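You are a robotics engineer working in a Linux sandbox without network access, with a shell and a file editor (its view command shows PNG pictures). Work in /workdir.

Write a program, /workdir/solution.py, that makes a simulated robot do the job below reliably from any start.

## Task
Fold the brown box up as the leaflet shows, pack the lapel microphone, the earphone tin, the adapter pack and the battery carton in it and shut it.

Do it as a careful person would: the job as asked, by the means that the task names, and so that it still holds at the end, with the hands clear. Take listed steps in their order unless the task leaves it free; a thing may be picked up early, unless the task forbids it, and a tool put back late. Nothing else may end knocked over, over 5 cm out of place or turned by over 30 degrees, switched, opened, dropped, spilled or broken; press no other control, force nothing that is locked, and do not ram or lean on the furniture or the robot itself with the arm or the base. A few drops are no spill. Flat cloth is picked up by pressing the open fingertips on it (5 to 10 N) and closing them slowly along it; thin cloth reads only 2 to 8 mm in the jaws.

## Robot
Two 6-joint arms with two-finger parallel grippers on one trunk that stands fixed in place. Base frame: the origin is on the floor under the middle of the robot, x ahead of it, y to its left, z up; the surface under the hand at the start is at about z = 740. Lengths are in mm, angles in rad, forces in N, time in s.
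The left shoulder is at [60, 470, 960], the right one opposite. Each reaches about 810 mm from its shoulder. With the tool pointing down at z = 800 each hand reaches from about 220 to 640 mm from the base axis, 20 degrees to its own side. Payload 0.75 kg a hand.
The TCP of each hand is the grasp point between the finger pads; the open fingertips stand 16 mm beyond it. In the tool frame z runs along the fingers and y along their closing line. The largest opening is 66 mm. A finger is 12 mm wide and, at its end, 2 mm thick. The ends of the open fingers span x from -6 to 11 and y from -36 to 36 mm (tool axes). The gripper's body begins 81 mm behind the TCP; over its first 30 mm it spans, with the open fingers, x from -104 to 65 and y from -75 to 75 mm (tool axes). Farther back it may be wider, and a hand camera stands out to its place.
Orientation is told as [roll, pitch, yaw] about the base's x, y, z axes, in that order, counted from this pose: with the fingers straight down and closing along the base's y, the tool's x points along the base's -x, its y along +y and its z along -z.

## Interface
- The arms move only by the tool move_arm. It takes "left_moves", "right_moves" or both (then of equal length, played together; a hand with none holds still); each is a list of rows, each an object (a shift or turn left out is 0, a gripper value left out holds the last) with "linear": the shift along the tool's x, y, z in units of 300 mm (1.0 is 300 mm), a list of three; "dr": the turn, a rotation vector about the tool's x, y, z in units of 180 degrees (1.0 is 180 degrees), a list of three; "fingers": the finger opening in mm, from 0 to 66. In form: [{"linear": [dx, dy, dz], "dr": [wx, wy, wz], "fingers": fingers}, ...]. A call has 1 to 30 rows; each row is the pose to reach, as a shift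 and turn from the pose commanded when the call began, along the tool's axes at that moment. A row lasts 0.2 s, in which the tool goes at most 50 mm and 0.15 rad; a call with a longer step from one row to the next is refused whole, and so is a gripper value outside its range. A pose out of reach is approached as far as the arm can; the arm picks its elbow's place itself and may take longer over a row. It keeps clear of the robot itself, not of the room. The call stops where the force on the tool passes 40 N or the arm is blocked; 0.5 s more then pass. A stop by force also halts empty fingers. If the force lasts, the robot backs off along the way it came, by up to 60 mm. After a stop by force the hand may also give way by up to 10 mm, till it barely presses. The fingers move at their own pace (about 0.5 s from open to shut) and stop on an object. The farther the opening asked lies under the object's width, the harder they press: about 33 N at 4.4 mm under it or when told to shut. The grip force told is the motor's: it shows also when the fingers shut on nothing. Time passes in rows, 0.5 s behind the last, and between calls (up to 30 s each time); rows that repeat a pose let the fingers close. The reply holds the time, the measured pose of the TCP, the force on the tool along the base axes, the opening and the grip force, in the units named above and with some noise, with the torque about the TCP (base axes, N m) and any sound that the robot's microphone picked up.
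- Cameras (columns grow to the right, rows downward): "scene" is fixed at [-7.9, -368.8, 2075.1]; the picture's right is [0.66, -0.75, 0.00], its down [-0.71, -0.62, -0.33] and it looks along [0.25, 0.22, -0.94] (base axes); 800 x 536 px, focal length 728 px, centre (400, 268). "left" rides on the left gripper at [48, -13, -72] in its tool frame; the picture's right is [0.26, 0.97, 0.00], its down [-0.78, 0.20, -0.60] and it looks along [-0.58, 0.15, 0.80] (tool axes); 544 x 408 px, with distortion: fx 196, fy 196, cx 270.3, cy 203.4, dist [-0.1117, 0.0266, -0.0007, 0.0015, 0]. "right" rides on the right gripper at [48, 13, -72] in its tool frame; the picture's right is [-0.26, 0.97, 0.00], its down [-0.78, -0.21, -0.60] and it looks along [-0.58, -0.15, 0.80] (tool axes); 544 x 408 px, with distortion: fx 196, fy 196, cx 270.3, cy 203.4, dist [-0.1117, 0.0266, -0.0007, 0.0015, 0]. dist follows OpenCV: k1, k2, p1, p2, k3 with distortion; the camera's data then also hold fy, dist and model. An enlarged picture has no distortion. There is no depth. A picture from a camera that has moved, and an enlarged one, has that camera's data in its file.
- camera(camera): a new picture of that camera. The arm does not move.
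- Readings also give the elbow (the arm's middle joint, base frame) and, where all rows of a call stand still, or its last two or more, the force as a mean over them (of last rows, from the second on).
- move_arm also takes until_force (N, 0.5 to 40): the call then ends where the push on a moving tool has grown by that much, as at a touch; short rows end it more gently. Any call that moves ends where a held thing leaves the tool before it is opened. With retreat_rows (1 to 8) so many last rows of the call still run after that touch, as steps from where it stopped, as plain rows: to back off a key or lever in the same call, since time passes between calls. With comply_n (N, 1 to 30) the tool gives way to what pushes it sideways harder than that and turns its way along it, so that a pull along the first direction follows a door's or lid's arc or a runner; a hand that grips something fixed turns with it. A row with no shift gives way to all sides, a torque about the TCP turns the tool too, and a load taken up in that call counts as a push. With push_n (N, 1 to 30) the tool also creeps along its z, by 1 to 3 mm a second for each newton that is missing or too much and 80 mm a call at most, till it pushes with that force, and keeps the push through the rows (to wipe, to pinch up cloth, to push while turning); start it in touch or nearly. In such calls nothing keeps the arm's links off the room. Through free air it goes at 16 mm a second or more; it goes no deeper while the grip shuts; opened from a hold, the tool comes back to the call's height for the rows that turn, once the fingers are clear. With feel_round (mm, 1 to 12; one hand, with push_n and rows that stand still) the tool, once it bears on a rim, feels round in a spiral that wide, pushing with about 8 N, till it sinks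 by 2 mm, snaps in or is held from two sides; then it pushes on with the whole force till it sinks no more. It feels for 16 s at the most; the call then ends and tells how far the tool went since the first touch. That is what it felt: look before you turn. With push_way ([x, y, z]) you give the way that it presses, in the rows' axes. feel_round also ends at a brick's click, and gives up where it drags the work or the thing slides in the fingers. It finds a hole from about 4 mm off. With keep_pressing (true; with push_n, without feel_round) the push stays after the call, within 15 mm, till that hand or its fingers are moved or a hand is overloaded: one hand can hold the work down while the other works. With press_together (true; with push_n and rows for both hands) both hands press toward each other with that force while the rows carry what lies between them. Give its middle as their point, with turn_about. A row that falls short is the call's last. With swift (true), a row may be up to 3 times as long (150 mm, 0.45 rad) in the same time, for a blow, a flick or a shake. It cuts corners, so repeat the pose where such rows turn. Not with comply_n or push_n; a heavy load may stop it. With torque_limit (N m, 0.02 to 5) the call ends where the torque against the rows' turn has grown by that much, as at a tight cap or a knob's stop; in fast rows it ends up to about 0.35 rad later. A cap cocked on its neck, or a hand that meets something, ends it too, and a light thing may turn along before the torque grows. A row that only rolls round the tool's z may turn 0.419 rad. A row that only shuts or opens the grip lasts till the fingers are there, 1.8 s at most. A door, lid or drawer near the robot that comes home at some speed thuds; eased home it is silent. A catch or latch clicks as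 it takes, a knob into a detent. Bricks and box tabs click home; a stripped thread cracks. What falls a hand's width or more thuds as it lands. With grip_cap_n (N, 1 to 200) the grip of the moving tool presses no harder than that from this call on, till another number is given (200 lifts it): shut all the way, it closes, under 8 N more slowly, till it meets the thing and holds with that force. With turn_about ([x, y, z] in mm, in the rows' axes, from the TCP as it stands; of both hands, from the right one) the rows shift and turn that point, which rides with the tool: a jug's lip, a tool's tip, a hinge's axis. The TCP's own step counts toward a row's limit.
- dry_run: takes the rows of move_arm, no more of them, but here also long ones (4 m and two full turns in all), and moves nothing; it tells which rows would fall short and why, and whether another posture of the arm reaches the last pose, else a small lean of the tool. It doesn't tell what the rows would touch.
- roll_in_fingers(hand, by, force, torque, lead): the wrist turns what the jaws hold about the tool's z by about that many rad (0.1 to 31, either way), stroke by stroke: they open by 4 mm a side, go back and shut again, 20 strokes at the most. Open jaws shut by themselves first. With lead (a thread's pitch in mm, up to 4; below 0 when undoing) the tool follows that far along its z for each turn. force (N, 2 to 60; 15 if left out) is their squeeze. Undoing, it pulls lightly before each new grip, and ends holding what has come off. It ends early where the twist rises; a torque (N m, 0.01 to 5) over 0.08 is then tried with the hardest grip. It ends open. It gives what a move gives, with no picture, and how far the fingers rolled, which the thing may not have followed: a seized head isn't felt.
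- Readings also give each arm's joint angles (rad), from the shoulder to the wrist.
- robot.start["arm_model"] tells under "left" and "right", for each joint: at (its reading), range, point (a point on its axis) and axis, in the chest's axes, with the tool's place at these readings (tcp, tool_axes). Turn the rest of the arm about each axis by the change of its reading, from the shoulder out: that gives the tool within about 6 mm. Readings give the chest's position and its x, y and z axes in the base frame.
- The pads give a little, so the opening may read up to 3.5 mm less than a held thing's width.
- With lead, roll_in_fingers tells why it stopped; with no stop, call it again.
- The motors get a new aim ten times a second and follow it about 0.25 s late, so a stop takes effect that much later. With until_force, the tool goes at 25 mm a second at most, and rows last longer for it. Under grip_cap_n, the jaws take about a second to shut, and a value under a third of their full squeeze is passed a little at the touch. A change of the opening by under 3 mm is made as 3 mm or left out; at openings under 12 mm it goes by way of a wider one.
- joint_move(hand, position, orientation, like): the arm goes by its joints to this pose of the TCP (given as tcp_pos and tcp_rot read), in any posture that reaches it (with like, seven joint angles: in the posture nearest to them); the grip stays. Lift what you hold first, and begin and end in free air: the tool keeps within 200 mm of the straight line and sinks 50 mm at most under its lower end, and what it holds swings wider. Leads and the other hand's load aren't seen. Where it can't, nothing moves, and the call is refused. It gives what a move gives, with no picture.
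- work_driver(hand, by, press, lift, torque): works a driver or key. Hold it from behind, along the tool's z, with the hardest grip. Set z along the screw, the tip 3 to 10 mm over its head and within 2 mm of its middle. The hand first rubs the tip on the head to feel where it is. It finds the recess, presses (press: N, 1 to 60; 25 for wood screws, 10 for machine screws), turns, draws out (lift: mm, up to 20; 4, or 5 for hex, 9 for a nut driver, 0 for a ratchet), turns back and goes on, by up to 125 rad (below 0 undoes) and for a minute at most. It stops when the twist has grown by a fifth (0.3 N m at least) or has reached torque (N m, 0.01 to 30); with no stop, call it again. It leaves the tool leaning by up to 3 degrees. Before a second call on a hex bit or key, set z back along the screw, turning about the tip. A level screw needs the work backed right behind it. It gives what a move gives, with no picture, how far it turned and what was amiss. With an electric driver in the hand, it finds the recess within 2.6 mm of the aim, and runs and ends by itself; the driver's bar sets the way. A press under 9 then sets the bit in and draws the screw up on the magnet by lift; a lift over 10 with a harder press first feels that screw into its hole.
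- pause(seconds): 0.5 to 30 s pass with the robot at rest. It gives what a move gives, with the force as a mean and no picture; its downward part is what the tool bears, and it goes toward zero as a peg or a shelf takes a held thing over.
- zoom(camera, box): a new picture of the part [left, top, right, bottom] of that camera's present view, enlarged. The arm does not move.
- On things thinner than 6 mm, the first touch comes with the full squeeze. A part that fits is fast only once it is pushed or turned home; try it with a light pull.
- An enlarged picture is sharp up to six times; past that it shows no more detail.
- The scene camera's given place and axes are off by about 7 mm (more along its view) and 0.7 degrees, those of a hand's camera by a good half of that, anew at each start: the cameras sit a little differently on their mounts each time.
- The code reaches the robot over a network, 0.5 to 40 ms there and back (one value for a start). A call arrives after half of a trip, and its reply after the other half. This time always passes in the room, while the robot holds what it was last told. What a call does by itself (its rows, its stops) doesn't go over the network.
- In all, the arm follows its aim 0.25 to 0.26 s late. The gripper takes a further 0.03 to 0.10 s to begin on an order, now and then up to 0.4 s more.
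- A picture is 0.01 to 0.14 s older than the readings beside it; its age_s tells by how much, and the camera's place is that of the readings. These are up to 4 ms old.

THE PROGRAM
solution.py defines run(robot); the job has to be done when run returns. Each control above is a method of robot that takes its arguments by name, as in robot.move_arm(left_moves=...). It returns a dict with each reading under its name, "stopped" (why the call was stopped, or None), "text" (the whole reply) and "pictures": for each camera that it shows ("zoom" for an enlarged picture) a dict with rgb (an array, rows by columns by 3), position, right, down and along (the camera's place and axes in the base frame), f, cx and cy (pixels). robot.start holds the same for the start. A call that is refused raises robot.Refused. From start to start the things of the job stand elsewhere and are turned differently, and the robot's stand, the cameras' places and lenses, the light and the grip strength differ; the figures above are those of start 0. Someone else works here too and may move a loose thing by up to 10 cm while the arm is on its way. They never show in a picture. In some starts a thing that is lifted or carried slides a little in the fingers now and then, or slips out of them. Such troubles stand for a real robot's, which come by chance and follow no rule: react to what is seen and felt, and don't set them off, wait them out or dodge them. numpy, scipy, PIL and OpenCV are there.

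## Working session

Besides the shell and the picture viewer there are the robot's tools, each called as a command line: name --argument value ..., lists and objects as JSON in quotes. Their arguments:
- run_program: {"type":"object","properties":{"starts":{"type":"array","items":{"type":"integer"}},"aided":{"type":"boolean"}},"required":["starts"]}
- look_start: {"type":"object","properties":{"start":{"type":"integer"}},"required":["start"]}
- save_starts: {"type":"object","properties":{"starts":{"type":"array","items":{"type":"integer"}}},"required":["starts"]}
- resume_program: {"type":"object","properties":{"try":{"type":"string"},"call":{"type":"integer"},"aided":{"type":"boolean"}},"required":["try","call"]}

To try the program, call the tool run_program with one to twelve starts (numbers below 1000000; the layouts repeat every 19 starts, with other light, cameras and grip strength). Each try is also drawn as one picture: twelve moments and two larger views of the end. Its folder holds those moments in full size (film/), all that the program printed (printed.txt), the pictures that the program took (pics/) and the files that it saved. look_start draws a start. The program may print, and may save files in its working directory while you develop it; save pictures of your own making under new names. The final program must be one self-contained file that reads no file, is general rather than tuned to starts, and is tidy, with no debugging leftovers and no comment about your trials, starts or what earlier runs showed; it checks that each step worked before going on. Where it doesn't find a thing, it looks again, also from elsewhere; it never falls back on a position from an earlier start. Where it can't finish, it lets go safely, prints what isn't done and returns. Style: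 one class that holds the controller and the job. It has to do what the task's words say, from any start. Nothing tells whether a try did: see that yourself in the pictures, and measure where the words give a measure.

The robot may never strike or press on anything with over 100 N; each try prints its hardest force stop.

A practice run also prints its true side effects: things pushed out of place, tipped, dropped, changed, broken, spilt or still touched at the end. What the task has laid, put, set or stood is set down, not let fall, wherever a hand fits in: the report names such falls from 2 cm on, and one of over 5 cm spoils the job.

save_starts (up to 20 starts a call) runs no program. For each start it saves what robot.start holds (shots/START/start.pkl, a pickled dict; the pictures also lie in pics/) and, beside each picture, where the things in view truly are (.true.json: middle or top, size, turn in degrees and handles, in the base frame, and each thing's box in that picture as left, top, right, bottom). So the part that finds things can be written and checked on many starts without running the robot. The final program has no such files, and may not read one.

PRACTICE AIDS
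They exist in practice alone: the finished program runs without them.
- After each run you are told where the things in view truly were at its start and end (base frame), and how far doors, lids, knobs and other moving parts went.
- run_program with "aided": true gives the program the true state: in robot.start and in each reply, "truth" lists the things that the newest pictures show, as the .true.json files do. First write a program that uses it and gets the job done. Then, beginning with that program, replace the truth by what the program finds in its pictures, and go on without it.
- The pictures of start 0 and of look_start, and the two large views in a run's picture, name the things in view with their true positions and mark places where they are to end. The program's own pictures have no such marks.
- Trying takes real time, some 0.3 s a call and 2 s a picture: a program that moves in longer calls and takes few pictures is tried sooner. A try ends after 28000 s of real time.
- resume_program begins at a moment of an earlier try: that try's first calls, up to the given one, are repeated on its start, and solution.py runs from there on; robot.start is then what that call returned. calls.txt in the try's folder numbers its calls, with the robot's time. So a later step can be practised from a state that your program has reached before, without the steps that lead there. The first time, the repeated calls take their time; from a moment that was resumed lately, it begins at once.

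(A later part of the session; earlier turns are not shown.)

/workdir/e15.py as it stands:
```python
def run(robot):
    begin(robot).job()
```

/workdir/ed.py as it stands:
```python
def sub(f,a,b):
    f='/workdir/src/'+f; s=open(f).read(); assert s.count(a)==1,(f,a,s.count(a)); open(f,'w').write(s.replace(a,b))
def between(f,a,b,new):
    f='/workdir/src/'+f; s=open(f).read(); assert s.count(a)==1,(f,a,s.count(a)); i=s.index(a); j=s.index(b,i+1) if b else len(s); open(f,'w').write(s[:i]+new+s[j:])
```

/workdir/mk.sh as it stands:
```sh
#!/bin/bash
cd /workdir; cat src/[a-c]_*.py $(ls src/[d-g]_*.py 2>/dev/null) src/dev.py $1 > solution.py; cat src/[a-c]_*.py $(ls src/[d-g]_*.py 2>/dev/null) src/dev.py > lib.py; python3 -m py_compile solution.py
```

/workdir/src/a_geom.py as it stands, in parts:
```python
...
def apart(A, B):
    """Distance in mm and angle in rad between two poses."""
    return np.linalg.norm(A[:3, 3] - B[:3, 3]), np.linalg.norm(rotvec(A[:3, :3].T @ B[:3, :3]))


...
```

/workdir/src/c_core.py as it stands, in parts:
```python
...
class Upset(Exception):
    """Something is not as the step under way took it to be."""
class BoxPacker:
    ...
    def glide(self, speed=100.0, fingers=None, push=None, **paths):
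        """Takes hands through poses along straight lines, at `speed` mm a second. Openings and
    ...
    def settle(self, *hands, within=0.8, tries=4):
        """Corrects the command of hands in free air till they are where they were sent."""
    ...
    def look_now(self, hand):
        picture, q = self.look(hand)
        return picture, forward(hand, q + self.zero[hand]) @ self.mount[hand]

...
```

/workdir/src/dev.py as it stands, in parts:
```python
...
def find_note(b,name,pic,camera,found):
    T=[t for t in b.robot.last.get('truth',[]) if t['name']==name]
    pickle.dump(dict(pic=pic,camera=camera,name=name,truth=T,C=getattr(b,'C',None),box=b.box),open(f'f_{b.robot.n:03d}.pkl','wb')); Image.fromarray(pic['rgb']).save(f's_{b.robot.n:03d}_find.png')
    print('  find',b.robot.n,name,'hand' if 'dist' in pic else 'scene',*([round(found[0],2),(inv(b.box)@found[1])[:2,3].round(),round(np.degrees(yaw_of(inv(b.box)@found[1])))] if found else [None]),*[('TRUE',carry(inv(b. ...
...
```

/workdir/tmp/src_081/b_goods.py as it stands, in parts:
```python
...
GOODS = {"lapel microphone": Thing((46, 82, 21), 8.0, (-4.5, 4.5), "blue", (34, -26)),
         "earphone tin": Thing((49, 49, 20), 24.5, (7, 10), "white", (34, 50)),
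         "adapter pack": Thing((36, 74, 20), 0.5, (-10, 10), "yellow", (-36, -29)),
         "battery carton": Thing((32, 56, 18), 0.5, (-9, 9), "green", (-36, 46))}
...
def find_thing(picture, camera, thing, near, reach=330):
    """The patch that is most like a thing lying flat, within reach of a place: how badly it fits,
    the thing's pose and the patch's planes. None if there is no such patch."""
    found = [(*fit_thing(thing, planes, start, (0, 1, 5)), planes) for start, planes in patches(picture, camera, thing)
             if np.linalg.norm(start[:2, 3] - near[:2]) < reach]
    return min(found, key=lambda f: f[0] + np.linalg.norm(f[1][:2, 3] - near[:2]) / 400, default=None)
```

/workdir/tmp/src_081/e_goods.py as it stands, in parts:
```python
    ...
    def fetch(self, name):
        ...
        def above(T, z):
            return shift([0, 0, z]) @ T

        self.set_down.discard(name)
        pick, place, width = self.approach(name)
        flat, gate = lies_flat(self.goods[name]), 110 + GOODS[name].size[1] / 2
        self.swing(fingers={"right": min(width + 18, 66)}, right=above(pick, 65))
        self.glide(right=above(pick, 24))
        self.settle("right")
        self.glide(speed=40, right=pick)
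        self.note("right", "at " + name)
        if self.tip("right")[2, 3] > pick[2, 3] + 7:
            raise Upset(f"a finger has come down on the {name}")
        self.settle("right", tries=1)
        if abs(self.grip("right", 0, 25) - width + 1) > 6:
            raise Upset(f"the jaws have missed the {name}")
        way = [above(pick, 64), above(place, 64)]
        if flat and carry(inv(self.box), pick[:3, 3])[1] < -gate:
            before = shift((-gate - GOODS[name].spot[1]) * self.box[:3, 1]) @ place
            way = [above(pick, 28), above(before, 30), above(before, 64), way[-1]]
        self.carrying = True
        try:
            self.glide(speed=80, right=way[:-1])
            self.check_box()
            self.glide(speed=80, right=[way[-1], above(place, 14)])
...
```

```bash
cd /workdir && export OMP_NUM_THREADS=1 OPENBLAS_NUM_THREADS=1; time python3 replay.py 2 runs/081_start{164,159,165,166,168,169,172} runs/079_start160 runs/089_start{213,232,299}; for s in 167 171 213 232 124 108 299 324; do echo == $s; grep -E "STOP|Backing|check|Stopped|folded|misfit|find.*hand" runs/089_start$s/out.txt | cut -c1-150 | grep -v "find.*hand 0\.[0-8]" | head -12; done
```

```text
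runs/081_start164 14 pos 0.6/1.6 fit 0.0 bad 1 | pos 0.6/1.6 fit 0.0 bad 1 |
     146_fold_side_near 0.3 0.0 0.0 {'far side': 8} -> 0.3 0.0 0.0 {'far side': 8}
runs/081_start159 14 pos 0.6/1.9 fit 0.0 bad 2 | pos 0.7/1.9 fit 0.0 bad 2 |
     142_prise_side_far_16 0.6 0.1 0.0 {'far side': -9} -> 0.6 0.1 0.0 {'far side': -9}
     198_fold_side_near 0.7 0.2 0.0 {'far side': -9} -> 0.7 0.2 0.0 {'far side': -9}
runs/081_start165 13 pos 0.7/1.8 fit 0.0 bad 0 | pos 0.7/1.8 fit 0.0 bad 0 |
runs/081_start166 14 pos 0.9/3.0 fit 0.0 bad 0 | pos 0.9/3.0 fit 0.0 bad 0 |
runs/081_start168 13 pos 0.8/1.8 fit 0.0 bad 0 | pos 0.8/1.8 fit 0.0 bad 0 |
runs/081_start169 14 pos 0.9/1.5 fit 0.0 bad 0 | pos 0.9/1.5 fit 0.0 bad 0 |
runs/081_start172 15 pos 0.8/1.4 fit 0.0 bad 0 | pos 0.8/1.4 fit 0.0 bad 0 |
runs/079_start160 14 pos 1.1/2.1 fit 0.0 bad 2 | pos 1.1/2.1 fit 0.0 bad 2 |
     087_prise_side_near_14 0.6 0.1 0.0 {'near side': 28} -> 0.6 0.1 0.0 {'near side': 17}
     141_prise_side_far_16 0.2 0.0 0.0 {'far side': 5} -> 0.2 0.0 0.0 {'far side': 5}
runs/089_start213 15 pos 0.8/1.3 fit 0.0 bad 3 | pos 0.8/1.3 fit 0.0 bad 3 |
     432_fold_front_raise_front_wall 1.3 0.1 0.0 {'inner wall': 7} -> 1.3 0.1 0.0 {'inner wall': 7}
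     492_fold_front_roll_front_wall 1.1 0.1 0.0 {'near front ear': -5, 'wall top': -5} -> 1.1 0.1 0.0 {'near front ear': -5, 'wall top': -5}
runs/089_start232 13 pos 0.8/1.4 fit 0.0 bad 0 | pos 0.7/1.4 fit 0.0 bad 0 |
runs/089_start299 15 pos 0.8/1.2 fit 0.0 bad 0 | pos 0.8/1.2 fit 0.0 bad 0 |
== 167
The box is folded, packed and shut.
== 171
SEE 127 prise_side_far_14 [434.  94.] 3.0 {'near side': 12.0} | misfit 0.02 TRUE {'far side': 10}
  find 773 adapter pack hand 1.89 [-50. -31.] 6 ('TRUE', [-34.0, -30.0, 13.0], 0)
STOP 787 stopped in row 4 (right hand): the force on the tool passed its limit at 47 N (the readings are from after the stop); the commanded pose is n
Backing off: stopped in row 4 (right hand): the force on the tool passed its limit at 47 N (the readings are from after the stop); the commanded pose 
  find 830 battery carton hand 1.71 [-48.  45.] 4 ('TRUE', [-35.0, 45.0, 12.0], 0)
  find 855 adapter pack hand 1.7 [-48. -28.] 180 ('TRUE', [-34.0, -30.0, 13.0], 0)
  find 867 battery carton hand 1.79 [-49.  46.] 3 ('TRUE', [-35.0, 45.0, 12.0], 0)
The box is folded, packed and shut.
== 213
STOP 153 stopped in row 2 (left hand): the force on the tool passed its limit at 40 N (the readings are from after the stop); the commanded pose is no
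Backing off: stopped in row 2 (left hand): the force on the tool passed its limit at 40 N (the readings are from after the stop); the commanded pose i
  find 765 adapter pack hand 1.97 [-24. -28.] 175 ('TRUE', [-34.0, -29.0, 13.0], 0)
  find 770 adapter pack hand 1.38 [-44. -31.] 6 ('TRUE', [-34.0, -29.0, 13.0], 0)
  find 801 battery carton hand 2.17 [-41.  48.] -179 ('TRUE', [-37.0, 44.0, 12.0], 0)
  find 806 battery carton hand 0.98 [-37.  47.] 176
  find 826 adapter pack hand 2.05 [-19. -27.] 10 ('TRUE', [-34.0, -29.0, 13.0], 0)
  find 838 battery carton hand 1.97 [-18.  45.] 177 ('TRUE', [-37.0, 44.0, 12.0], 0)
  find 843 battery carton hand 0.97 [-38.  46.] 176
The box is folded, packed and shut.
== 232
  find 667 adapter pack hand 1.4 [-27. -28.] 165 ('TRUE', [-35.0, -29.0, 13.0], 0)
  find 704 battery carton hand 0.96 [-36.  42.] 179
  find 741 battery carton hand 1.03 [-36.  42.] 179
The box is folded, packed and shut.
== 124
STOP 48 stopped in row 2 (right hand): the force on the tool passed its limit at 40 N (the readings are from after the stop); the commanded pose is no
Backing off: stopped in row 2 (right hand): the force on the tool passed its limit at 40 N (the readings are from after the stop); the commanded pose 
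  find 727 battery carton hand 1.36 [-35.  45.] 0
  find 740 battery carton hand 1.39 [-43.  43.] 6 ('TRUE', [-37.0, 44.0, 12.0], 0)
The box is folded, packed and shut.
== 108
The box is folded, packed and shut.
== 299
The box is folded, packed and shut.
== 324
  find 706 battery carton hand 1.74 [-21.  43.] 178 ('TRUE', [-35.0, 44.0, 12.0], 0)
  find 732 battery carton hand 1.84 [-18.  44.] 178 ('TRUE', [-35.0, 44.0, 12.0], 0)
The box is folded, packed and shut.
real	2m42.134s
user	4m58.497s
sys	0m3.747s
```

```bash
cd /workdir && sed -n '/^  find 7[5-9]/,/find 81/p' runs/089_start171/notes.txt | cut -c1-330 | head -40; grep -B8 -A4 "^STOP" runs/089_start213/notes.txt | cut -c1-420;  grep -B8 -A4 "^STOP" runs/089_start124/notes.txt | cut -c1-420
```

```text
  find 765 adapter pack scene 2.32 [-37. -33.] 176
  find 768 adapter pack hand 0.27 [-34. -29.] 0
  find 770 adapter pack hand 0.7 [-34. -28.] -179
  find 773 adapter pack hand 1.89 [-50. -31.] 6 ('TRUE', [-34.0, -30.0, 13.0], 0)
  study adapter pack 0.92 0.82 [[1.0, 0.0, 0.0, -34.43], [-0.0, 1.0, 0.0, -28.25], [0.0, 0.0, 1.0, 13.5]]
  find 777 battery carton scene 0.1 [-162. -256.] 169
STEP fetch_battery_carton 777
  easiest right (0, 0, 1) 0.5
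  find 780 battery carton hand 0.08 [-161. -255.] 171
  easiest right (0, 0, 1) 0.5
STOP 787 stopped in row 4 (right hand): the force on the tool passed its limit at 47 N (the readings are from after the stop); the commanded pose is now the measured one ('left', [-13, -22, 120, 3, 81, 0], [-0.4, -1.4, -0.7], [-141.0, 572.0, 260.0]) ('right', [36, 12, 139, 3, 29, -39], [-0.3, 1.2, 3.0], [-159.0, -252.0, 22.0])
Backing off: stopped in row 4 (right hand): the force on the tool passed its limit at 47 N (the readings are from after the stop); the commanded pose is now the measured one
SEE 797 fetch_battery_carton [437. -52.] -0.0 {'front wall': 89.5, 'wall top': 80.0, 'inner wall': 99.0, 'back wall': 37.0, 'flap': 53.8, 'near side': 90.0, 'near front ear': 89.5, 'near back ear': 84.8, 'near wing': 90.4, 'far side': 90.0, 'far front ear': 89.5, 'far back ear': 86.3, 'far wing': 89.8} |  
  find 798 battery carton scene 0.09 [-127. -270.] 170
STEP fetch_battery_carton 798
  easiest right (0, 0, 1) 0.5
  find 801 battery carton hand 0.07 [-125. -268.] 171
  easiest right (0, 0, 1) 0.5
  [808] r at battery carton [-153, -266, 9] [-103, -274, 8] e [-2 -3 -1] w50 g0 {} box [0 0] 0.1
  [816] r down [-53, 47, 11] [-22, 47, 10] e [-1  1  3] w31 g23 {} box [0 0] 0.0
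SEE 821 fetch_battery_carton [437. -52.] -0.0 {'front wall': 89.5, 'wall top': 80.0, 'inner wall': 99.0, 'back wall': 37.0, 'flap': 53.8, 'near side': 90.0, 'near front ear': 89.5, 'near back ear': 84.8, 'near wing': 90.4, 'far side': 90.0, 'far front ear': 89.5, 'far back ear': 86.3, 'far wing': 89.8} |  
  find 822 battery carton scene 1.13 [-36.  45.] 179
  find 825 battery carton hand 0.45 [-35.  47.] 1
  find 827 battery carton hand 0.87 [-36.  46.] 0
  find 830 battery carton hand 1.71 [-48.  45.] 4 ('TRUE', [-35.0, 45.0, 12.0], 0)
  study battery carton 0.98 0.82 [[1.0, -0.01, 0.0, -34.92], [0.01, 1.0, 0.0, 47.44], [0.0, 0.0, 1.0, 12.5]]
  find 834 lapel microphone scene 2.18 [ 34. -25.] -4
  find 837 lapel microphone hand 0.06 [ 35. -26.] 0
  find 839 lapel microphone hand 0.38 [ 34. -24.] 0 ('TRUE', [34.0, -28.0, 13.0], 0)
  find 842 lapel microphone hand 0.04 [ 34. -26.] -180
  study lapel microphone 0.26 0.18 [[-1.0, 0.0, 0.0, 34.33], [-0.0, -1.0, 0.0, -25.92], [0.0, 0.0, 1.0, 14.0]]
  find 846 earphone tin scene 0.65 [34. 45.] 168
  find 847 adapter pack scene 2.28 [-36. -31.] -3
  find 850 adapter pack hand 0.33 [-34. -27.] -1
  find 852 adapter pack hand 0.55 [-35. -27.] -179
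  find 855 adapter pack hand 1.7 [-48. -28.] 180 ('TRUE', [-34.0, -30.0, 13.0], 0)
  study adapter pack 0.9 0.76 [[1.0, 0.0, 0.0, -34.59], [-0.0, 1.0, 0.0, -27.51], [0.0, 0.0, 1.0, 13.5]]
  find 859 battery carton scene 1.16 [-36.  44.] 180
  find 862 battery carton hand 0.48 [-34.  47.] 1
  find 864 battery carton hand 0.73 [-37.  46.] -180
  easiest left (-1, 0, 0) 0.2
  [133] l shut [12.2, -2.5, 21.9] [-7, 1, 3] [49, 1, 0] e [1 1 1] w55 g15 {} box [1 0] -0.1
  [134] l rolled [13.9, -4.7, 8.1] [2, 1, 3] [42, 1, 23] e [ 1  7 -2] w45 g15 {'far side': 40.7} box [-4  0] 3.0
  [136] l open [-2, -5, 6] [43, -7, 29] e [-1  1  3] w52 g0 {'far side': 19.6} box [-5  0] 3.2
SEE 144 prise_side_far_16 [426.  89.] 6.8 {'near side': 12.0, 'far side': 17.5} |  
STEP slide 144
  easiest left 12 23.9
  easiest right 24 3.1
STOP 153 stopped in row 2 (left hand): the force on the tool passed its limit at 40 N (the readings are from after the stop); the commanded pose is now the measured one ('left', [17, 28, 116, 14, 41, -115], [-1.3, 0.6, 0.3], [-1.0, 241.0, 6.0]) ('right', [55, 60, 52, 17, 46, 144], [7.4, 8.7, 2.3], [-26.0, -2.0, 5.0])
Backing off: stopped in row 2 (left hand): the force on the tool passed its limit at 40 N (the readings are from after the stop); the commanded pose is now the measured one
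SEE 164 slide [430.  90.] 6.2 {'near side': 12.4, 'far side': 17.9} |  
STEP slide 164
  easiest left 12 24.7
  easiest left 12 27.0
  easiest right 24 3.1
  [42] l slid [-0.  5. -9.] [-6, 244, 5] e [ 0 -1  1] w0 g25 {} box [2 8] 0.2
  [42] r slid [-2.  5. -9.] [-29, -5, 5] e [ 5 -2  0] w0 g25 {} box [2 8] 0.2
  [44] l slid [-1.  6. -9.] [-7, 247, 5] e [-1 -2  1] w0 g25 {} box [ 1 14] 0.0
  [44] r slid [-5.  3. -9.] [-29, -5, 5] e [ 7 -6  0] w0 g25 {} box [ 1 14] 0.0
  [46] l slid [-1.  7. -9.] [-7, 248, 5] e [-1  0  1] w0 g25 {} box [-2 25] -0.9
  [46] r slid [-7.  4. -9.] [-30, -4, 5] e [ 6 -5  0] w0 g25 {} box [-2 25] -0.9
STOP 48 stopped in row 2 (right hand): the force on the tool passed its limit at 40 N (the readings are from after the stop); the commanded pose is now the measured one ('left', [21, 34, 103, 16, 45, -113], [-3.4, 1.4, 2.2], [-3.0, 280.0, 5.0]) ('right', [51, 55, 64, 14, 42, 137], [1.4, 1.1, -0.1], [-35.0, 28.0, 6.0])
Backing off: stopped in row 2 (right hand): the force on the tool passed its limit at 40 N (the readings are from after the stop); the commanded pose is now the measured one
SEE 58 slide [462.  36.] 4.5 {} |  
STEP slide 58
  easiest left 12 28.5
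```

```bash
cd /workdir && python3 - <<'E'
from ed import *
sub('e_goods.py','''        self.settle("right")
        self.glide(speed=40, right=pick)
''','''        self.settle("right")
        picture, camera = self.look_now("right")
        found = find_thing(picture, camera, GOODS[name], pick[:3, 3])
        self.find_note(name, picture, camera, found)
        if flat and found and found[0] < 0.9 and apart(found[1], self.goods[name])[0] > 9:
            self.goods[name] = found[1]
            raise Upset(f"the {name} has been moved")
        self.glide(speed=40, right=pick)
''')
E
./mk.sh e15.py; cat src/b_goods.py | sed -n 1,200p
```

```text
# ---------------------------------------------------------------- the goods in a picture
# A thing's frame: origin in its middle, x across it, y along it, z up.

# Size, radius of the corners, heights between which the colour is at its widest, colour, place in the box.
Thing = namedtuple("Thing", "size corner flank colour spot")
GOODS = {"lapel microphone": Thing((46, 82, 21), 8.0, (-4.5, 4.5), "blue", (34, -26)),
         "earphone tin": Thing((49, 49, 20), 24.5, (7, 10), "white", (34, 50)),
         "adapter pack": Thing((36, 74, 20), 0.5, (-10, 10), "yellow", (-36, -29)),
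         "battery carton": Thing((32, 56, 18), 0.5, (-9, 9), "green", (-36, 46))}
FOOT = TABLE + 3.5                     # between the heights of the goods' tray and the box's floor


def body(thing, whole=False):
    """Points that span a thing, or what has its colour."""
    half, ways = np.array(thing.size) / 2, np.radians(np.arange(7.5, 360, 15))
    ways = np.c_[np.cos(ways), np.sin(ways)]
    rim = np.sign(ways) * (half[:2] - thing.corner) + thing.corner * ways
    return np.array([(x, y, z) for x, y in rim for z in ((-half[2], half[2]) if whole else thing.flank)])


def jaws_frame(thing, G):
    """A frame in the middle of a thing with x along the way to shut the jaws and y level; and the thing's width that way."""
    across = 0 if abs(G[2, 0]) < 0.7 else 2
    x = G[:3, across]
    if thing.size[0] == thing.size[1]:
        across = 0 if abs(G[2, 2]) > 0.5 else 2
        x = np.eye(3)[0] if lies_flat(G) else G[:3, 2] if across else unit(np.cross([0, 0, 1], G[:3, 2]))
    x = x if x[0] > 0 else -x
    y = unit(np.cross([0, 0, 1], x))
    return pose(np.column_stack([x, y, np.cross(x, y)]), G[:3, 3]), thing.size[across]


def lies_flat(G):
    return abs(G[2, 2]) > 0.98


def tint(rgb, colour):
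    """How strongly each pixel has a colour, and levels at which to part that from the rest."""
    rgb = cv2.GaussianBlur(rgb, (0, 0), 0.7).astype(np.float32)
    grey = rgb[(abs(warmth(rgb) - 0.03) < 0.08) & (rgb.mean(2) > 70)]
    r, g, b = (rgb * np.median(grey) / np.median(grey, axis=0)).transpose(2, 0, 1)
    if colour == "white":
        return np.minimum(r, b), np.linspace(0.8 * np.median(grey), 235, 8)
    more, less, levels = {"blue": (b, r, (0.1, 0.16, 0.24)), "green": (g, np.maximum(r, b), (0.05, 0.09, 0.14)),
                          "yellow": (np.minimum(r, g), b, (0.2, 0.3, 0.42))}[colour]
    return (more - less) / (more + less + 40), levels


def patches(picture, camera, thing):
    """Each patch of a thing's colour and about its size: a first guess at the thing's pose, and
    planes through the camera that enclose the patch."""
    image, levels = tint(picture["rgb"], thing.colour)
    ways = np.radians(np.arange(0, 360, 10))
    ways = np.c_[np.cos(ways), np.sin(ways)]
    for level in levels:
        mask = (image > level).astype(np.uint8)
        for contour in cv2.findContours(mask, cv2.RETR_LIST, cv2.CHAIN_APPROX_SIMPLE)[0]:
            if cv2.contourArea(contour, oriented=True) > -60:
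                continue
            rays = rays_of(picture, camera, cv2.convexHull(contour)[:, 0] + 0.5)
            centre, sides, turn = cv2.minAreaRect(np.float32(at_height(camera, rays, FOOT + 0.7 * thing.size[2])))
            if 0.5 * thing.size[1] < max(sides) < 1.8 * thing.size[1] and min(sides) > 0.4 * thing.size[0]:
                along = unit(rays.mean(0))
                across = np.array([unit(np.cross(along, camera[:3, 1])), unit(np.cross(along, np.cross(along, camera[:3, 1])))])
                reach = (rays @ across.T / (rays @ along)[:, None] @ ways.T).max(0) + 0.3 / picture["f"]
                normals = (ways @ across - np.outer(reach, along)) / np.hypot(1, reach)[:, None]
                yield (pose(rz(np.radians(turn + 90 * (sides[0] > sides[1]))), [*centre, FOOT + thing.size[2] / 2]),
                       np.c_[normals, -normals @ camera[:3, 3]])


def fit_thing(thing, planes, start, free):
    """Moves a thing, by some of the six parts of a nudge, till it touches the planes from inside.
    Gives how badly it then fits (0 is perfect) and its pose."""
    points, parts = body(thing), np.eye(6)[list(free)] * [1, 1, 1, 6, 6, 6]

    def gaps(x):
        return np.r_[(carry(nudged(start, x @ parts), points) @ planes[:, :3].T).max(0) + planes[:, 3], 0.02 * x]

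    fit = least_squares(gaps, np.zeros(len(parts)), loss="cauchy", max_nfev=30)
    return np.log1p((fit.fun[:len(planes)] / 1.5) ** 2).mean(), nudged(start, fit.x @ parts)


def find_thing(picture, camera, thing, near, reach=330):
    """The patch that is most like a thing lying flat, within reach of a place: how badly it fits,
    the thing's pose and the patch's planes. None if there is no such patch."""
    found = [(*fit_thing(thing, planes, start, (0, 1, 5)), planes) for start, planes in patches(picture, camera, thing)
             if np.linalg.norm(start[:2, 3] - near[:2]) < reach]
    return min(found, key=lambda f: f[0] + np.linalg.norm(f[1][:2, 3] - near[:2]) / 400, default=None)
```

run_program --starts '[245,277,9,104,237,300,337,170]' --aided true

```text
start 245: the program ran to its end; ended at 2260 s after 1099 calls; force stops 4, the hardest at 40 N; side effects: none; picture: runs/090_start245/film.png
truly, at the start (base frame, mm): brown box middle [439.0, 42.0, 741.0], turned -3.0 degrees; lapel microphone middle [587.0, -248.0, 754.0], turned -81.0 degrees; brown box inside top [439.0, 44.0, 743.0], turned -3.0 degrees; earphone tin middle [507.0, -257.0, 754.0], turned -84.0 degrees; adapter pack middle [432.0, -266.0, 754.0], turned -87.0 degrees; battery carton middle [366.0, -273.0, 753.0], turned -80.0 degrees; brown box left side middle [318.0, 48.0, 741.0], turned to 0.0 degrees (shut 90.0, open 0.0); brown box left front ear middle [312.0, -69.0, 741.0], turned to -0.0 degrees (shut 90.0, open 0.0); brown box front wall middle [433.0, -74.0, 741.0], turned to -0.0 degrees (shut 90.0, open 0.0); brown box left back ear middle [324.0, 164.0, 741.0], turned to 0.0 degrees (shut 90.0, open 0.0); brown box wall top middle [431.0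, -102.0, 741.0], turned to -0.0 degrees (shut 90.0, open 0.0); brown box back wall middle [445.0, 158.0, 741.0], turned to -0.0 degrees (shut 90.0, open 0.0); brown box inner wall middle [430.0, -129.0, 741.0], turned to 0.0 degrees (shut 90.0, open 0.0); goods tray middle [480.0, -260.0, 745.0], turned -84.0 degrees; brown box right side middle [560.0, 36.0, 741.0], turned to 0.0 degrees (shut 90.0, open 0.0); brown box right front ear middle [553.0, -81.0, 741.0], turned to -0.0 degrees (shut 90.0, open 0.0)
truly, at the end (base frame, mm): brown box middle [432.0, -55.0, 741.0], turned 0.0 degrees
truly, parts that move: brown box left side turns from 90 (shut) to 0 (open) degrees: 0 at the start, 0 to 152.3 on the way, 89.5 at the end; brown box left front ear turns from 90 (shut) to 0 (open) degrees: -0 at the start, -50.7 to 147.3 on the way, 89.6 at the end; brown box front wall turns from 90 (shut) to 0 (open) degrees: -0 at the start, -0.3 to 90.9 on the way, 89.5 at the end; brown box left back ear turns from 90 (shut) to 0 (open) degrees: 0 at the start, -50.7 to 146.5 on the way, 89.4 at the end; brown box wall top turns from 90 (shut) to 0 (open) degrees: -0 at the start, -0.6 to 98.3 on the way, 81.3 at the end; brown box back wall turns from 90 (shut) to 0 (open) degrees: -0 at the start, -0.5 to 90.5 on the way, 87.5 at the end; brown box inner wall turns from 90 (shut) to 0 (open) degrees: 0 at the start, 0 to 108.5 on the way, 98.1 at the end; brown box right side turns from 90 (shut) to 0 (open) degrees: 0 at the start, 0 to 153.2 on the way, 89.8 at the end

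start 277: the program ran to its end; ended at 1347 s after 751 calls; force stops 0; side effects: none; picture: runs/090_start277/film.png
truly, at the start (base frame, mm): brown box middle [405.0, 19.0, 741.0], turned -3.0 degrees; lapel microphone middle [550.0, -258.0, 754.0], turned -76.0 degrees; brown box inside top [405.0, 21.0, 743.0], turned -3.0 degrees; earphone tin middle [471.0, -274.0, 754.0], turned -79.0 degrees; adapter pack middle [397.0, -289.0, 754.0], turned -82.0 degrees; battery carton middle [332.0, -302.0, 753.0], turned -75.0 degrees; brown box left side middle [284.0, 25.0, 741.0], turned to 0.0 degrees (shut 90.0, open 0.0); brown box front wall middle [399.0, -97.0, 741.0], turned to -0.0 degrees (shut 90.0, open 0.0); brown box left front ear middle [278.0, -92.0, 741.0], turned to -0.0 degrees (shut 90.0, open 0.0); brown box wall top middle [397.0, -125.0, 741.0], turned to -0.0 degrees (shut 90.0, open 0.0); brown box back wall middle [411.0, 135.0, 741.0], turned to -0.0 degrees (shut 90.0, open 0.0); brown box inner wall middle [395.0, -152.0, 741.0], turned to 0.0 degrees (shut 90.0, open 0.0); brown box left back ear middle [290.0, 141.0, 741.0], turned to 0.0 degrees (shut 90.0, open 0.0); brown box right side middle [526.0, 12.0, 741.0], turned to 0.0 degrees (shut 90.0, open 0.0); goods tray middle [444.0, -280.0, 745.0], turned -79.0 degrees; brown box right front ear middle [519.0, -105.0, 741.0], turned to -0.0 degrees (shut 90.0, open 0.0)
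truly, at the end (base frame, mm): brown box middle [437.0, -56.0, 741.0], turned 0.0 degrees; lapel microphone middle [471.0, -85.0, 753.0], turned -90.0 degrees; brown box inside top [437.0, -54.0, 743.0], turned 0.0 degrees; goods tray middle [445.0, -280.0, 745.0], turned -79.0 degrees
truly, parts that move: brown box left side turns from 90 (shut) to 0 (open) degrees: 0 at the start, 0 to 159.4 on the way, 89 at the end; brown box front wall turns from 90 (shut) to 0 (open) degrees: -0 at the start, -0.2 to 90.6 on the way, 89.5 at the end; brown box left front ear turns from 90 (shut) to 0 (open) degrees: -0 at the start, -73.5 to 144.2 on the way, 89.6 at the end; brown box wall top turns from 90 (shut) to 0 (open) degrees: -0 at the start, -0 to 98.1 on the way, 81.3 at the end; brown box back wall turns from 90 (shut) to 0 (open) degrees: -0 at the start, -1.1 to 90.5 on the way, 87.5 at the end; brown box inner wall turns from 90 (shut) to 0 (open) degrees: 0 at the start, -0.3 to 109.5 on the way, 97.8 at the end; brown box left back ear turns from 90 (shut) to 0 (open) degrees: 0 at the start, -73.4 to 145.6 on the way, 89.5 at the end; brown box right side turns from 90 (shut) to 0 (open) degrees: 0 at the start, 0 to 157.5 on the way, 90 at the end

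start 9: the program ran to its end; ended at 1741 s after 881 calls; force stops 0; side effects: none; picture: runs/090_start9/film.png
truly, at the start (base frame, mm): brown box middle [476.0, 38.0, 741.0], turned 6.0 degrees; lapel microphone middle [539.0, -254.0, 754.0], turned -83.0 degrees; brown box inside top [476.0, 40.0, 743.0], turned 6.0 degrees; earphone tin middle [458.0, -260.0, 754.0], turned -86.0 degrees; adapter pack middle [383.0, -266.0, 754.0], turned -89.0 degrees; battery carton middle [317.0, -271.0, 753.0], turned -82.0 degrees; brown box left side middle [355.0, 25.0, 741.0], turned to 0.0 degrees (shut 90.0, open 0.0); goods tray middle [431.0, -263.0, 745.0], turned -86.0 degrees; brown box left front ear middle [368.0, -92.0, 741.0], turned to -0.0 degrees (shut 90.0, open 0.0); brown box left back ear middle [343.0, 140.0, 741.0], turned to 0.0 degrees (shut 90.0, open 0.0); brown box inner wall middle [494.0, -132.0, 741.0], turned to 0.0 degrees (shut 90.0, open 0.0); brown box front wall middle [488.0, -77.0, 741.0], turned to -0.0 degrees (shut 90.0, open 0.0); brown box wall top middle [491.0, -105.0, 741.0], turned to -0.0 degrees (shut 90.0, open 0.0); brown box back wall middle [463.0, 154.0, 741.0], turned to -0.0 degrees (shut 90.0, open 0.0); brown box left lid wing middle [341.0, 255.0, 741.0], turned to 0.0 degrees (shut 90.0, open 0.0); brown box lid middle [452.0, 264.0, 741.0], turned to 0.0 degrees (shut 90.0, open 0.0)
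truly, at the end (base frame, mm): brown box middle [428.0, -53.0, 741.0], turned 2.0 degrees; lapel microphone middle [463.0, -78.0, 753.0], turned -88.0 degrees; brown box inside top [428.0, -51.0, 743.0], turned 2.0 degrees
truly, parts that move: brown box left side turns from 90 (shut) to 0 (open) degrees: 0 at the start, 0 to 152.7 on the way, 90 at the end; brown box left front ear turns from 90 (shut) to 0 (open) degrees: -0 at the start, -52.1 to 144.5 on the way, 89.6 at the end; brown box left back ear turns from 90 (shut) to 0 (open) degrees: 0 at the start, -52 to 147 on the way, 89.4 at the end; brown box inner wall turns from 90 (shut) to 0 (open) degrees: 0 at the start, -0.4 to 100.7 on the way, 97 at the end; brown box front wall turns from 90 (shut) to 0 (open) degrees: -0 at the start, -0.3 to 90.6 on the way, 89.5 at the end; brown box wall top turns from 90 (shut) to 0 (open) degrees: -0 at the start, -0.8 to 98.3 on the way, 82.1 at the end; brown box back wall turns from 90 (shut) to 0 (open) degrees: -0 at the start, -0 to 90.5 on the way, 87.5 at the end; brown box left lid wing turns from 90 (shut) to 0 (open) degrees: 0 at the start, 0 to 151.6 on the way, 90.1 at the end

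start 104: the program ran to its end; ended at 1858 s after 927 calls; force stops 0; side effects: none; picture: runs/090_start104/film.png
truly, at the start (base frame, mm): brown box middle [476.0, 38.0, 741.0], turned 6.0 degrees; lapel microphone middle [539.0, -254.0, 754.0], turned -83.0 degrees; brown box inside top [476.0, 40.0, 743.0], turned 6.0 degrees; earphone tin middle [458.0, -260.0, 754.0], turned -86.0 degrees; adapter pack middle [383.0, -266.0, 754.0], turned -89.0 degrees; battery carton middle [317.0, -271.0, 753.0], turned -82.0 degrees; brown box left side middle [355.0, 25.0, 741.0], turned to 0.0 degrees (shut 90.0, open 0.0); brown box left front ear middle [368.0, -92.0, 741.0], turned to -0.0 degrees (shut 90.0, open 0.0); brown box left back ear middle [343.0, 140.0, 741.0], turned to 0.0 degrees (shut 90.0, open 0.0); brown box front wall middle [488.0, -77.0, 741.0], turned to -0.0 degrees (shut 90.0, open 0.0); brown box wall top middle [491.0, -105.0, 741.0], turned to -0.0 degrees (shut 90.0, open 0.0); brown box back wall middle [463.0, 154.0, 741.0], turned to -0.0 degrees (shut 90.0, open 0.0); brown box inner wall middle [494.0, -132.0, 741.0], turned to 0.0 degrees (shut 90.0, open 0.0); goods tray middle [431.0, -263.0, 745.0], turned -86.0 degrees; brown box left lid wing middle [341.0, 255.0, 741.0], turned to 0.0 degrees (shut 90.0, open 0.0); brown box right side middle [596.0, 51.0, 741.0], turned to 0.0 degrees (shut 90.0, open 0.0)
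truly, at the end (base frame, mm): brown box middle [427.0, -51.0, 741.0], turned 2.0 degrees; lapel microphone middle [461.0, -82.0, 753.0], turned -89.0 degrees; brown box inside top [427.0, -49.0, 743.0], turned 2.0 degrees
truly, parts that move: brown box left side turns from 90 (shut) to 0 (open) degrees: 0 at the start, 0 to 151.6 on the way, 89.5 at the end; brown box left front ear turns from 90 (shut) to 0 (open) degrees: -0 at the start, -48 to 144.4 on the way, 89.6 at the end; brown box left back ear turns from 90 (shut) to 0 (open) degrees: 0 at the start, -47.9 to 149.1 on the way, 89.6 at the end; brown box front wall turns from 90 (shut) to 0 (open) degrees: -0 at the start, -0.3 to 90.6 on the way, 89.5 at the end; brown box wall top turns from 90 (shut) to 0 (open) degrees: -0 at the start, -0 to 98.4 on the way, 80.7 at the end; brown box back wall turns from 90 (shut) to 0 (open) degrees: -0 at the start, -0.9 to 90.5 on the way, 87.5 at the end; brown box inner wall turns from 90 (shut) to 0 (open) degrees: 0 at the start, -0.3 to 109.9 on the way, 98.3 at the end; brown box left lid wing turns from 90 (shut) to 0 (open) degrees: 0 at the start, 0 to 150.8 on the way, 89 at the end

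start 237: the program ran to its end; ended at 1309 s after 744 calls; force stops 0; side effects: none; picture: runs/090_start237/film.png
truly, at the start (base frame, mm): brown box middle [476.0, 38.0, 741.0], turned 6.0 degrees; lapel microphone middle [539.0, -254.0, 754.0], turned -83.0 degrees; brown box inside top [476.0, 40.0, 743.0], turned 6.0 degrees; earphone tin middle [458.0, -260.0, 754.0], turned -86.0 degrees; adapter pack middle [383.0, -266.0, 754.0], turned -89.0 degrees; battery carton middle [317.0, -271.0, 753.0], turned -82.0 degrees; brown box left side middle [355.0, 25.0, 741.0], turned to 0.0 degrees (shut 90.0, open 0.0); brown box left back ear middle [343.0, 140.0, 741.0], turned to 0.0 degrees (shut 90.0, open 0.0); brown box left front ear middle [368.0, -92.0, 741.0], turned to -0.0 degrees (shut 90.0, open 0.0); goods tray middle [431.0, -263.0, 745.0], turned -86.0 degrees; brown box back wall middle [463.0, 154.0, 741.0], turned to -0.0 degrees (shut 90.0, open 0.0); brown box left lid wing middle [341.0, 255.0, 741.0], turned to 0.0 degrees (shut 90.0, open 0.0); brown box front wall middle [488.0, -77.0, 741.0], turned to -0.0 degrees (shut 90.0, open 0.0); brown box wall top middle [491.0, -105.0, 741.0], turned to -0.0 degrees (shut 90.0, open 0.0); brown box inner wall middle [494.0, -132.0, 741.0], turned to 0.0 degrees (shut 90.0, open 0.0); brown box lid middle [452.0, 264.0, 741.0], turned to 0.0 degrees (shut 90.0, open 0.0)
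truly, at the end (base frame, mm): brown box middle [429.0, -51.0, 741.0], turned 0.0 degrees; lapel microphone middle [464.0, -78.0, 753.0], turned -90.0 degrees; brown box inside top [429.0, -49.0, 743.0], turned 0.0 degrees; goods tray middle [431.0, -262.0, 745.0], turned -86.0 degrees
truly, parts that move: brown box left side turns from 90 (shut) to 0 (open) degrees: 0 at the start, 0 to 157.7 on the way, 89.4 at the end; brown box left back ear turns from 90 (shut) to 0 (open) degrees: 0 at the start, -68.1 to 148.5 on the way, 89.4 at the end; brown box left front ear turns from 90 (shut) to 0 (open) degrees: -0 at the start, -68.1 to 145.1 on the way, 89.6 at the end; brown box back wall turns from 90 (shut) to 0 (open) degrees: -0 at the start, -0 to 90.5 on the way, 87.5 at the end; brown box left lid wing turns from 90 (shut) to 0 (open) degrees: 0 at the start, 0 to 150.4 on the way, 89.5 at the end; brown box front wall turns from 90 (shut) to 0 (open) degrees: -0 at the start, -0.2 to 90.7 on the way, 89.5 at the end; brown box wall top turns from 90 (shut) to 0 (open) degrees: -0 at the start, -0 to 98.2 on the way, 80.4 at the end; brown box inner wall turns from 90 (shut) to 0 (open) degrees: 0 at the start, -0.2 to 109.1 on the way, 98.7 at the end

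start 300: the program ran to its end; ended at 1338 s after 747 calls; force stops 0; side effects: none; picture: runs/090_start300/film.png
truly, at the start (base frame, mm): brown box middle [466.0, 5.0, 741.0], turned 2.0 degrees; lapel microphone middle [535.0, -276.0, 754.0], turned -93.0 degrees; brown box inside top [466.0, 7.0, 743.0], turned 2.0 degrees; earphone tin middle [454.0, -267.0, 754.0], turned -96.0 degrees; adapter pack middle [380.0, -260.0, 754.0], turned -99.0 degrees; battery carton middle [313.0, -253.0, 753.0], turned -92.0 degrees; brown box left side middle [345.0, 2.0, 741.0], turned to 0.0 degrees (shut 90.0, open 0.0); brown box left back ear middle [342.0, 117.0, 741.0], turned to 0.0 degrees (shut 90.0, open 0.0); brown box back wall middle [463.0, 121.0, 741.0], turned to -0.0 degrees (shut 90.0, open 0.0); goods tray middle [427.0, -265.0, 745.0], turned -96.0 degrees; brown box left front ear middle [348.0, -116.0, 741.0], turned to -0.0 degrees (shut 90.0, open 0.0); brown box left lid wing middle [348.0, 232.0, 741.0], turned to 0.0 degrees (shut 90.0, open 0.0); brown box front wall middle [469.0, -111.0, 741.0], turned to -0.0 degrees (shut 90.0, open 0.0); brown box lid middle [460.0, 232.0, 741.0], turned to 0.0 degrees (shut 90.0, open 0.0); brown box wall top middle [470.0, -139.0, 741.0], turned to -0.0 degrees (shut 90.0, open 0.0); brown box inner wall middle [470.0, -167.0, 741.0], turned to 0.0 degrees (shut 90.0, open 0.0)
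truly, at the end (base frame, mm): brown box middle [422.0, -58.0, 741.0], turned 0.0 degrees; lapel microphone middle [455.0, -85.0, 753.0], turned -90.0 degrees; brown box inside top [422.0, -56.0, 743.0], turned 0.0 degrees
truly, parts that move: brown box left side turns from 90 (shut) to 0 (open) degrees: 0 at the start, 0 to 158.3 on the way, 89.9 at the end; brown box left back ear turns from 90 (shut) to 0 (open) degrees: 0 at the start, -69.7 to 145.8 on the way, 89.4 at the end; brown box back wall turns from 90 (shut) to 0 (open) degrees: -0 at the start, -0 to 90.5 on the way, 87.5 at the end; brown box left front ear turns from 90 (shut) to 0 (open) degrees: -0 at the start, -69.8 to 144 on the way, 89.6 at the end; brown box left lid wing turns from 90 (shut) to 0 (open) degrees: 0 at the start, 0 to 151.4 on the way, 90 at the end; brown box front wall turns from 90 (shut) to 0 (open) degrees: -0 at the start, -0.3 to 90.6 on the way, 89.5 at the end; brown box lid turns from 90 (shut) to 0 (open) degrees: 0 at the start, -4.1 to 94.6 on the way, 94.6 at the end; brown box wall top turns from 90 (shut) to 0 (open) degrees: -0 at the start, -0.3 to 97.8 on the way, 80.3 at the end

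start 337: the program ran to its end; ended at 1469 s after 814 calls; force stops 1, the hardest at 40 N; side effects: none; picture: runs/090_start337/film.png
truly, at the start (base frame, mm): brown box middle [427.0, 28.0, 741.0], turned -6.0 degrees; lapel microphone middle [560.0, -266.0, 754.0], turned -80.0 degrees; brown box inside top [427.0, 30.0, 743.0], turned -6.0 degrees; earphone tin middle [480.0, -276.0, 754.0], turned -83.0 degrees; adapter pack middle [405.0, -284.0, 754.0], turned -86.0 degrees; battery carton middle [339.0, -292.0, 753.0], turned -79.0 degrees; goods tray middle [453.0, -279.0, 745.0], turned -83.0 degrees; brown box left side middle [307.0, 42.0, 741.0], turned to 0.0 degrees (shut 90.0, open 0.0); brown box inner wall middle [408.0, -142.0, 741.0], turned to 0.0 degrees (shut 90.0, open 0.0); brown box left front ear middle [294.0, -75.0, 741.0], turned to -0.0 degrees (shut 90.0, open 0.0); brown box wall top middle [411.0, -115.0, 741.0], turned to -0.0 degrees (shut 90.0, open 0.0); brown box left back ear middle [320.0, 157.0, 741.0], turned to 0.0 degrees (shut 90.0, open 0.0); brown box front wall middle [414.0, -87.0, 741.0], turned to -0.0 degrees (shut 90.0, open 0.0); brown box right front ear middle [534.0, -102.0, 741.0], turned to -0.0 degrees (shut 90.0, open 0.0); brown box back wall middle [440.0, 144.0, 741.0], turned to -0.0 degrees (shut 90.0, open 0.0); brown box right side middle [548.0, 14.0, 741.0], turned to 0.0 degrees (shut 90.0, open 0.0)
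truly, at the end (base frame, mm): brown box middle [430.0, -52.0, 741.0], turned 2.0 degrees; lapel microphone middle [465.0, -79.0, 753.0], turned -88.0 degrees; brown box inside top [430.0, -50.0, 743.0], turned 2.0 degrees
truly, parts that move: brown box left side turns from 90 (shut) to 0 (open) degrees: 0 at the start, 0 to 156.1 on the way, 89.3 at the end; brown box inner wall turns from 90 (shut) to 0 (open) degrees: 0 at the start, 0 to 99.7 on the way, 97 at the end; brown box left front ear turns from 90 (shut) to 0 (open) degrees: -0 at the start, -63.4 to 148.3 on the way, 89.6 at the end; brown box wall top turns from 90 (shut) to 0 (open) degrees: -0 at the start, -0 to 97.9 on the way, 82.2 at the end; brown box left back ear turns from 90 (shut) to 0 (open) degrees: 0 at the start, -63.4 to 146.4 on the way, 89.4 at the end; brown box front wall turns from 90 (shut) to 0 (open) degrees: -0 at the start, -0.2 to 90.6 on the way, 89.5 at the end; brown box right front ear turns from 90 (shut) to 0 (open) degrees: -0 at the start, -68.2 to 145.8 on the way, 89.6 at the end; brown box back wall turns from 90 (shut) to 0 (open) degrees: -0 at the start, -0.1 to 90.5 on the way, 87.5 at the end

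start 170: the program ran to its end; ended at 1579 s after 815 calls; force stops 0; side effects: none; picture: runs/090_start170/film.png
truly, at the start (base frame, mm): brown box middle [449.0, 56.0, 741.0], turned -4.0 degrees; lapel microphone middle [535.0, -300.0, 754.0], turned -100.0 degrees; brown box inside top [449.0, 58.0, 743.0], turned -4.0 degrees; earphone tin middle [456.0, -282.0, 754.0], turned -103.0 degrees; adapter pack middle [383.0, -265.0, 754.0], turned -106.0 degrees; battery carton middle [318.0, -250.0, 753.0], turned -99.0 degrees; goods tray middle [430.0, -276.0, 745.0], turned -103.0 degrees; brown box left side middle [328.0, 64.0, 741.0], turned to 0.0 degrees (shut 90.0, open 0.0); brown box left front ear middle [321.0, -53.0, 741.0], turned to -0.0 degrees (shut 90.0, open 0.0); brown box inner wall middle [438.0, -115.0, 741.0], turned to 0.0 degrees (shut 90.0, open 0.0); brown box wall top middle [440.0, -88.0, 741.0], turned to -0.0 degrees (shut 90.0, open 0.0); brown box left back ear middle [336.0, 179.0, 741.0], turned to 0.0 degrees (shut 90.0, open 0.0); brown box front wall middle [442.0, -60.0, 741.0], turned to -0.0 degrees (shut 90.0, open 0.0); brown box back wall middle [457.0, 172.0, 741.0], turned to -0.0 degrees (shut 90.0, open 0.0); brown box right front ear middle [563.0, -69.0, 741.0], turned to -0.0 degrees (shut 90.0, open 0.0); brown box left lid wing middle [353.0, 293.0, 741.0], turned to 0.0 degrees (shut 90.0, open 0.0)
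truly, at the end (base frame, mm): brown box middle [433.0, -51.0, 741.0], turned 0.0 degrees; brown box inside top [433.0, -50.0, 743.0], turned 0.0 degrees
truly, parts that move: brown box left side turns from 90 (shut) to 0 (open) degrees: 0 at the start, 0 to 158.6 on the way, 89.1 at the end; brown box left front ear turns from 90 (shut) to 0 (open) degrees: -0 at the start, -71 to 145.1 on the way, 89.6 at the end; brown box inner wall turns from 90 (shut) to 0 (open) degrees: 0 at the start, 0 to 109.6 on the way, 96.4 at the end; brown box wall top turns from 90 (shut) to 0 (open) degrees: -0 at the start, -0.6 to 97.6 on the way, 82.7 at the end; brown box left back ear turns from 90 (shut) to 0 (open) degrees: 0 at the start, -70.9 to 145.8 on the way, 89.5 at the end; brown box front wall turns from 90 (shut) to 0 (open) degrees: -0 at the start, -0.3 to 90.7 on the way, 89.5 at the end; brown box back wall turns from 90 (shut) to 0 (open) degrees: -0 at the start, -0 to 90.5 on the way, 87.5 at the end; brown box right front ear turns from 90 (shut) to 0 (open) degrees: -0 at the start, -54.9 to 143.9 on the way, 89.6 at the end
```

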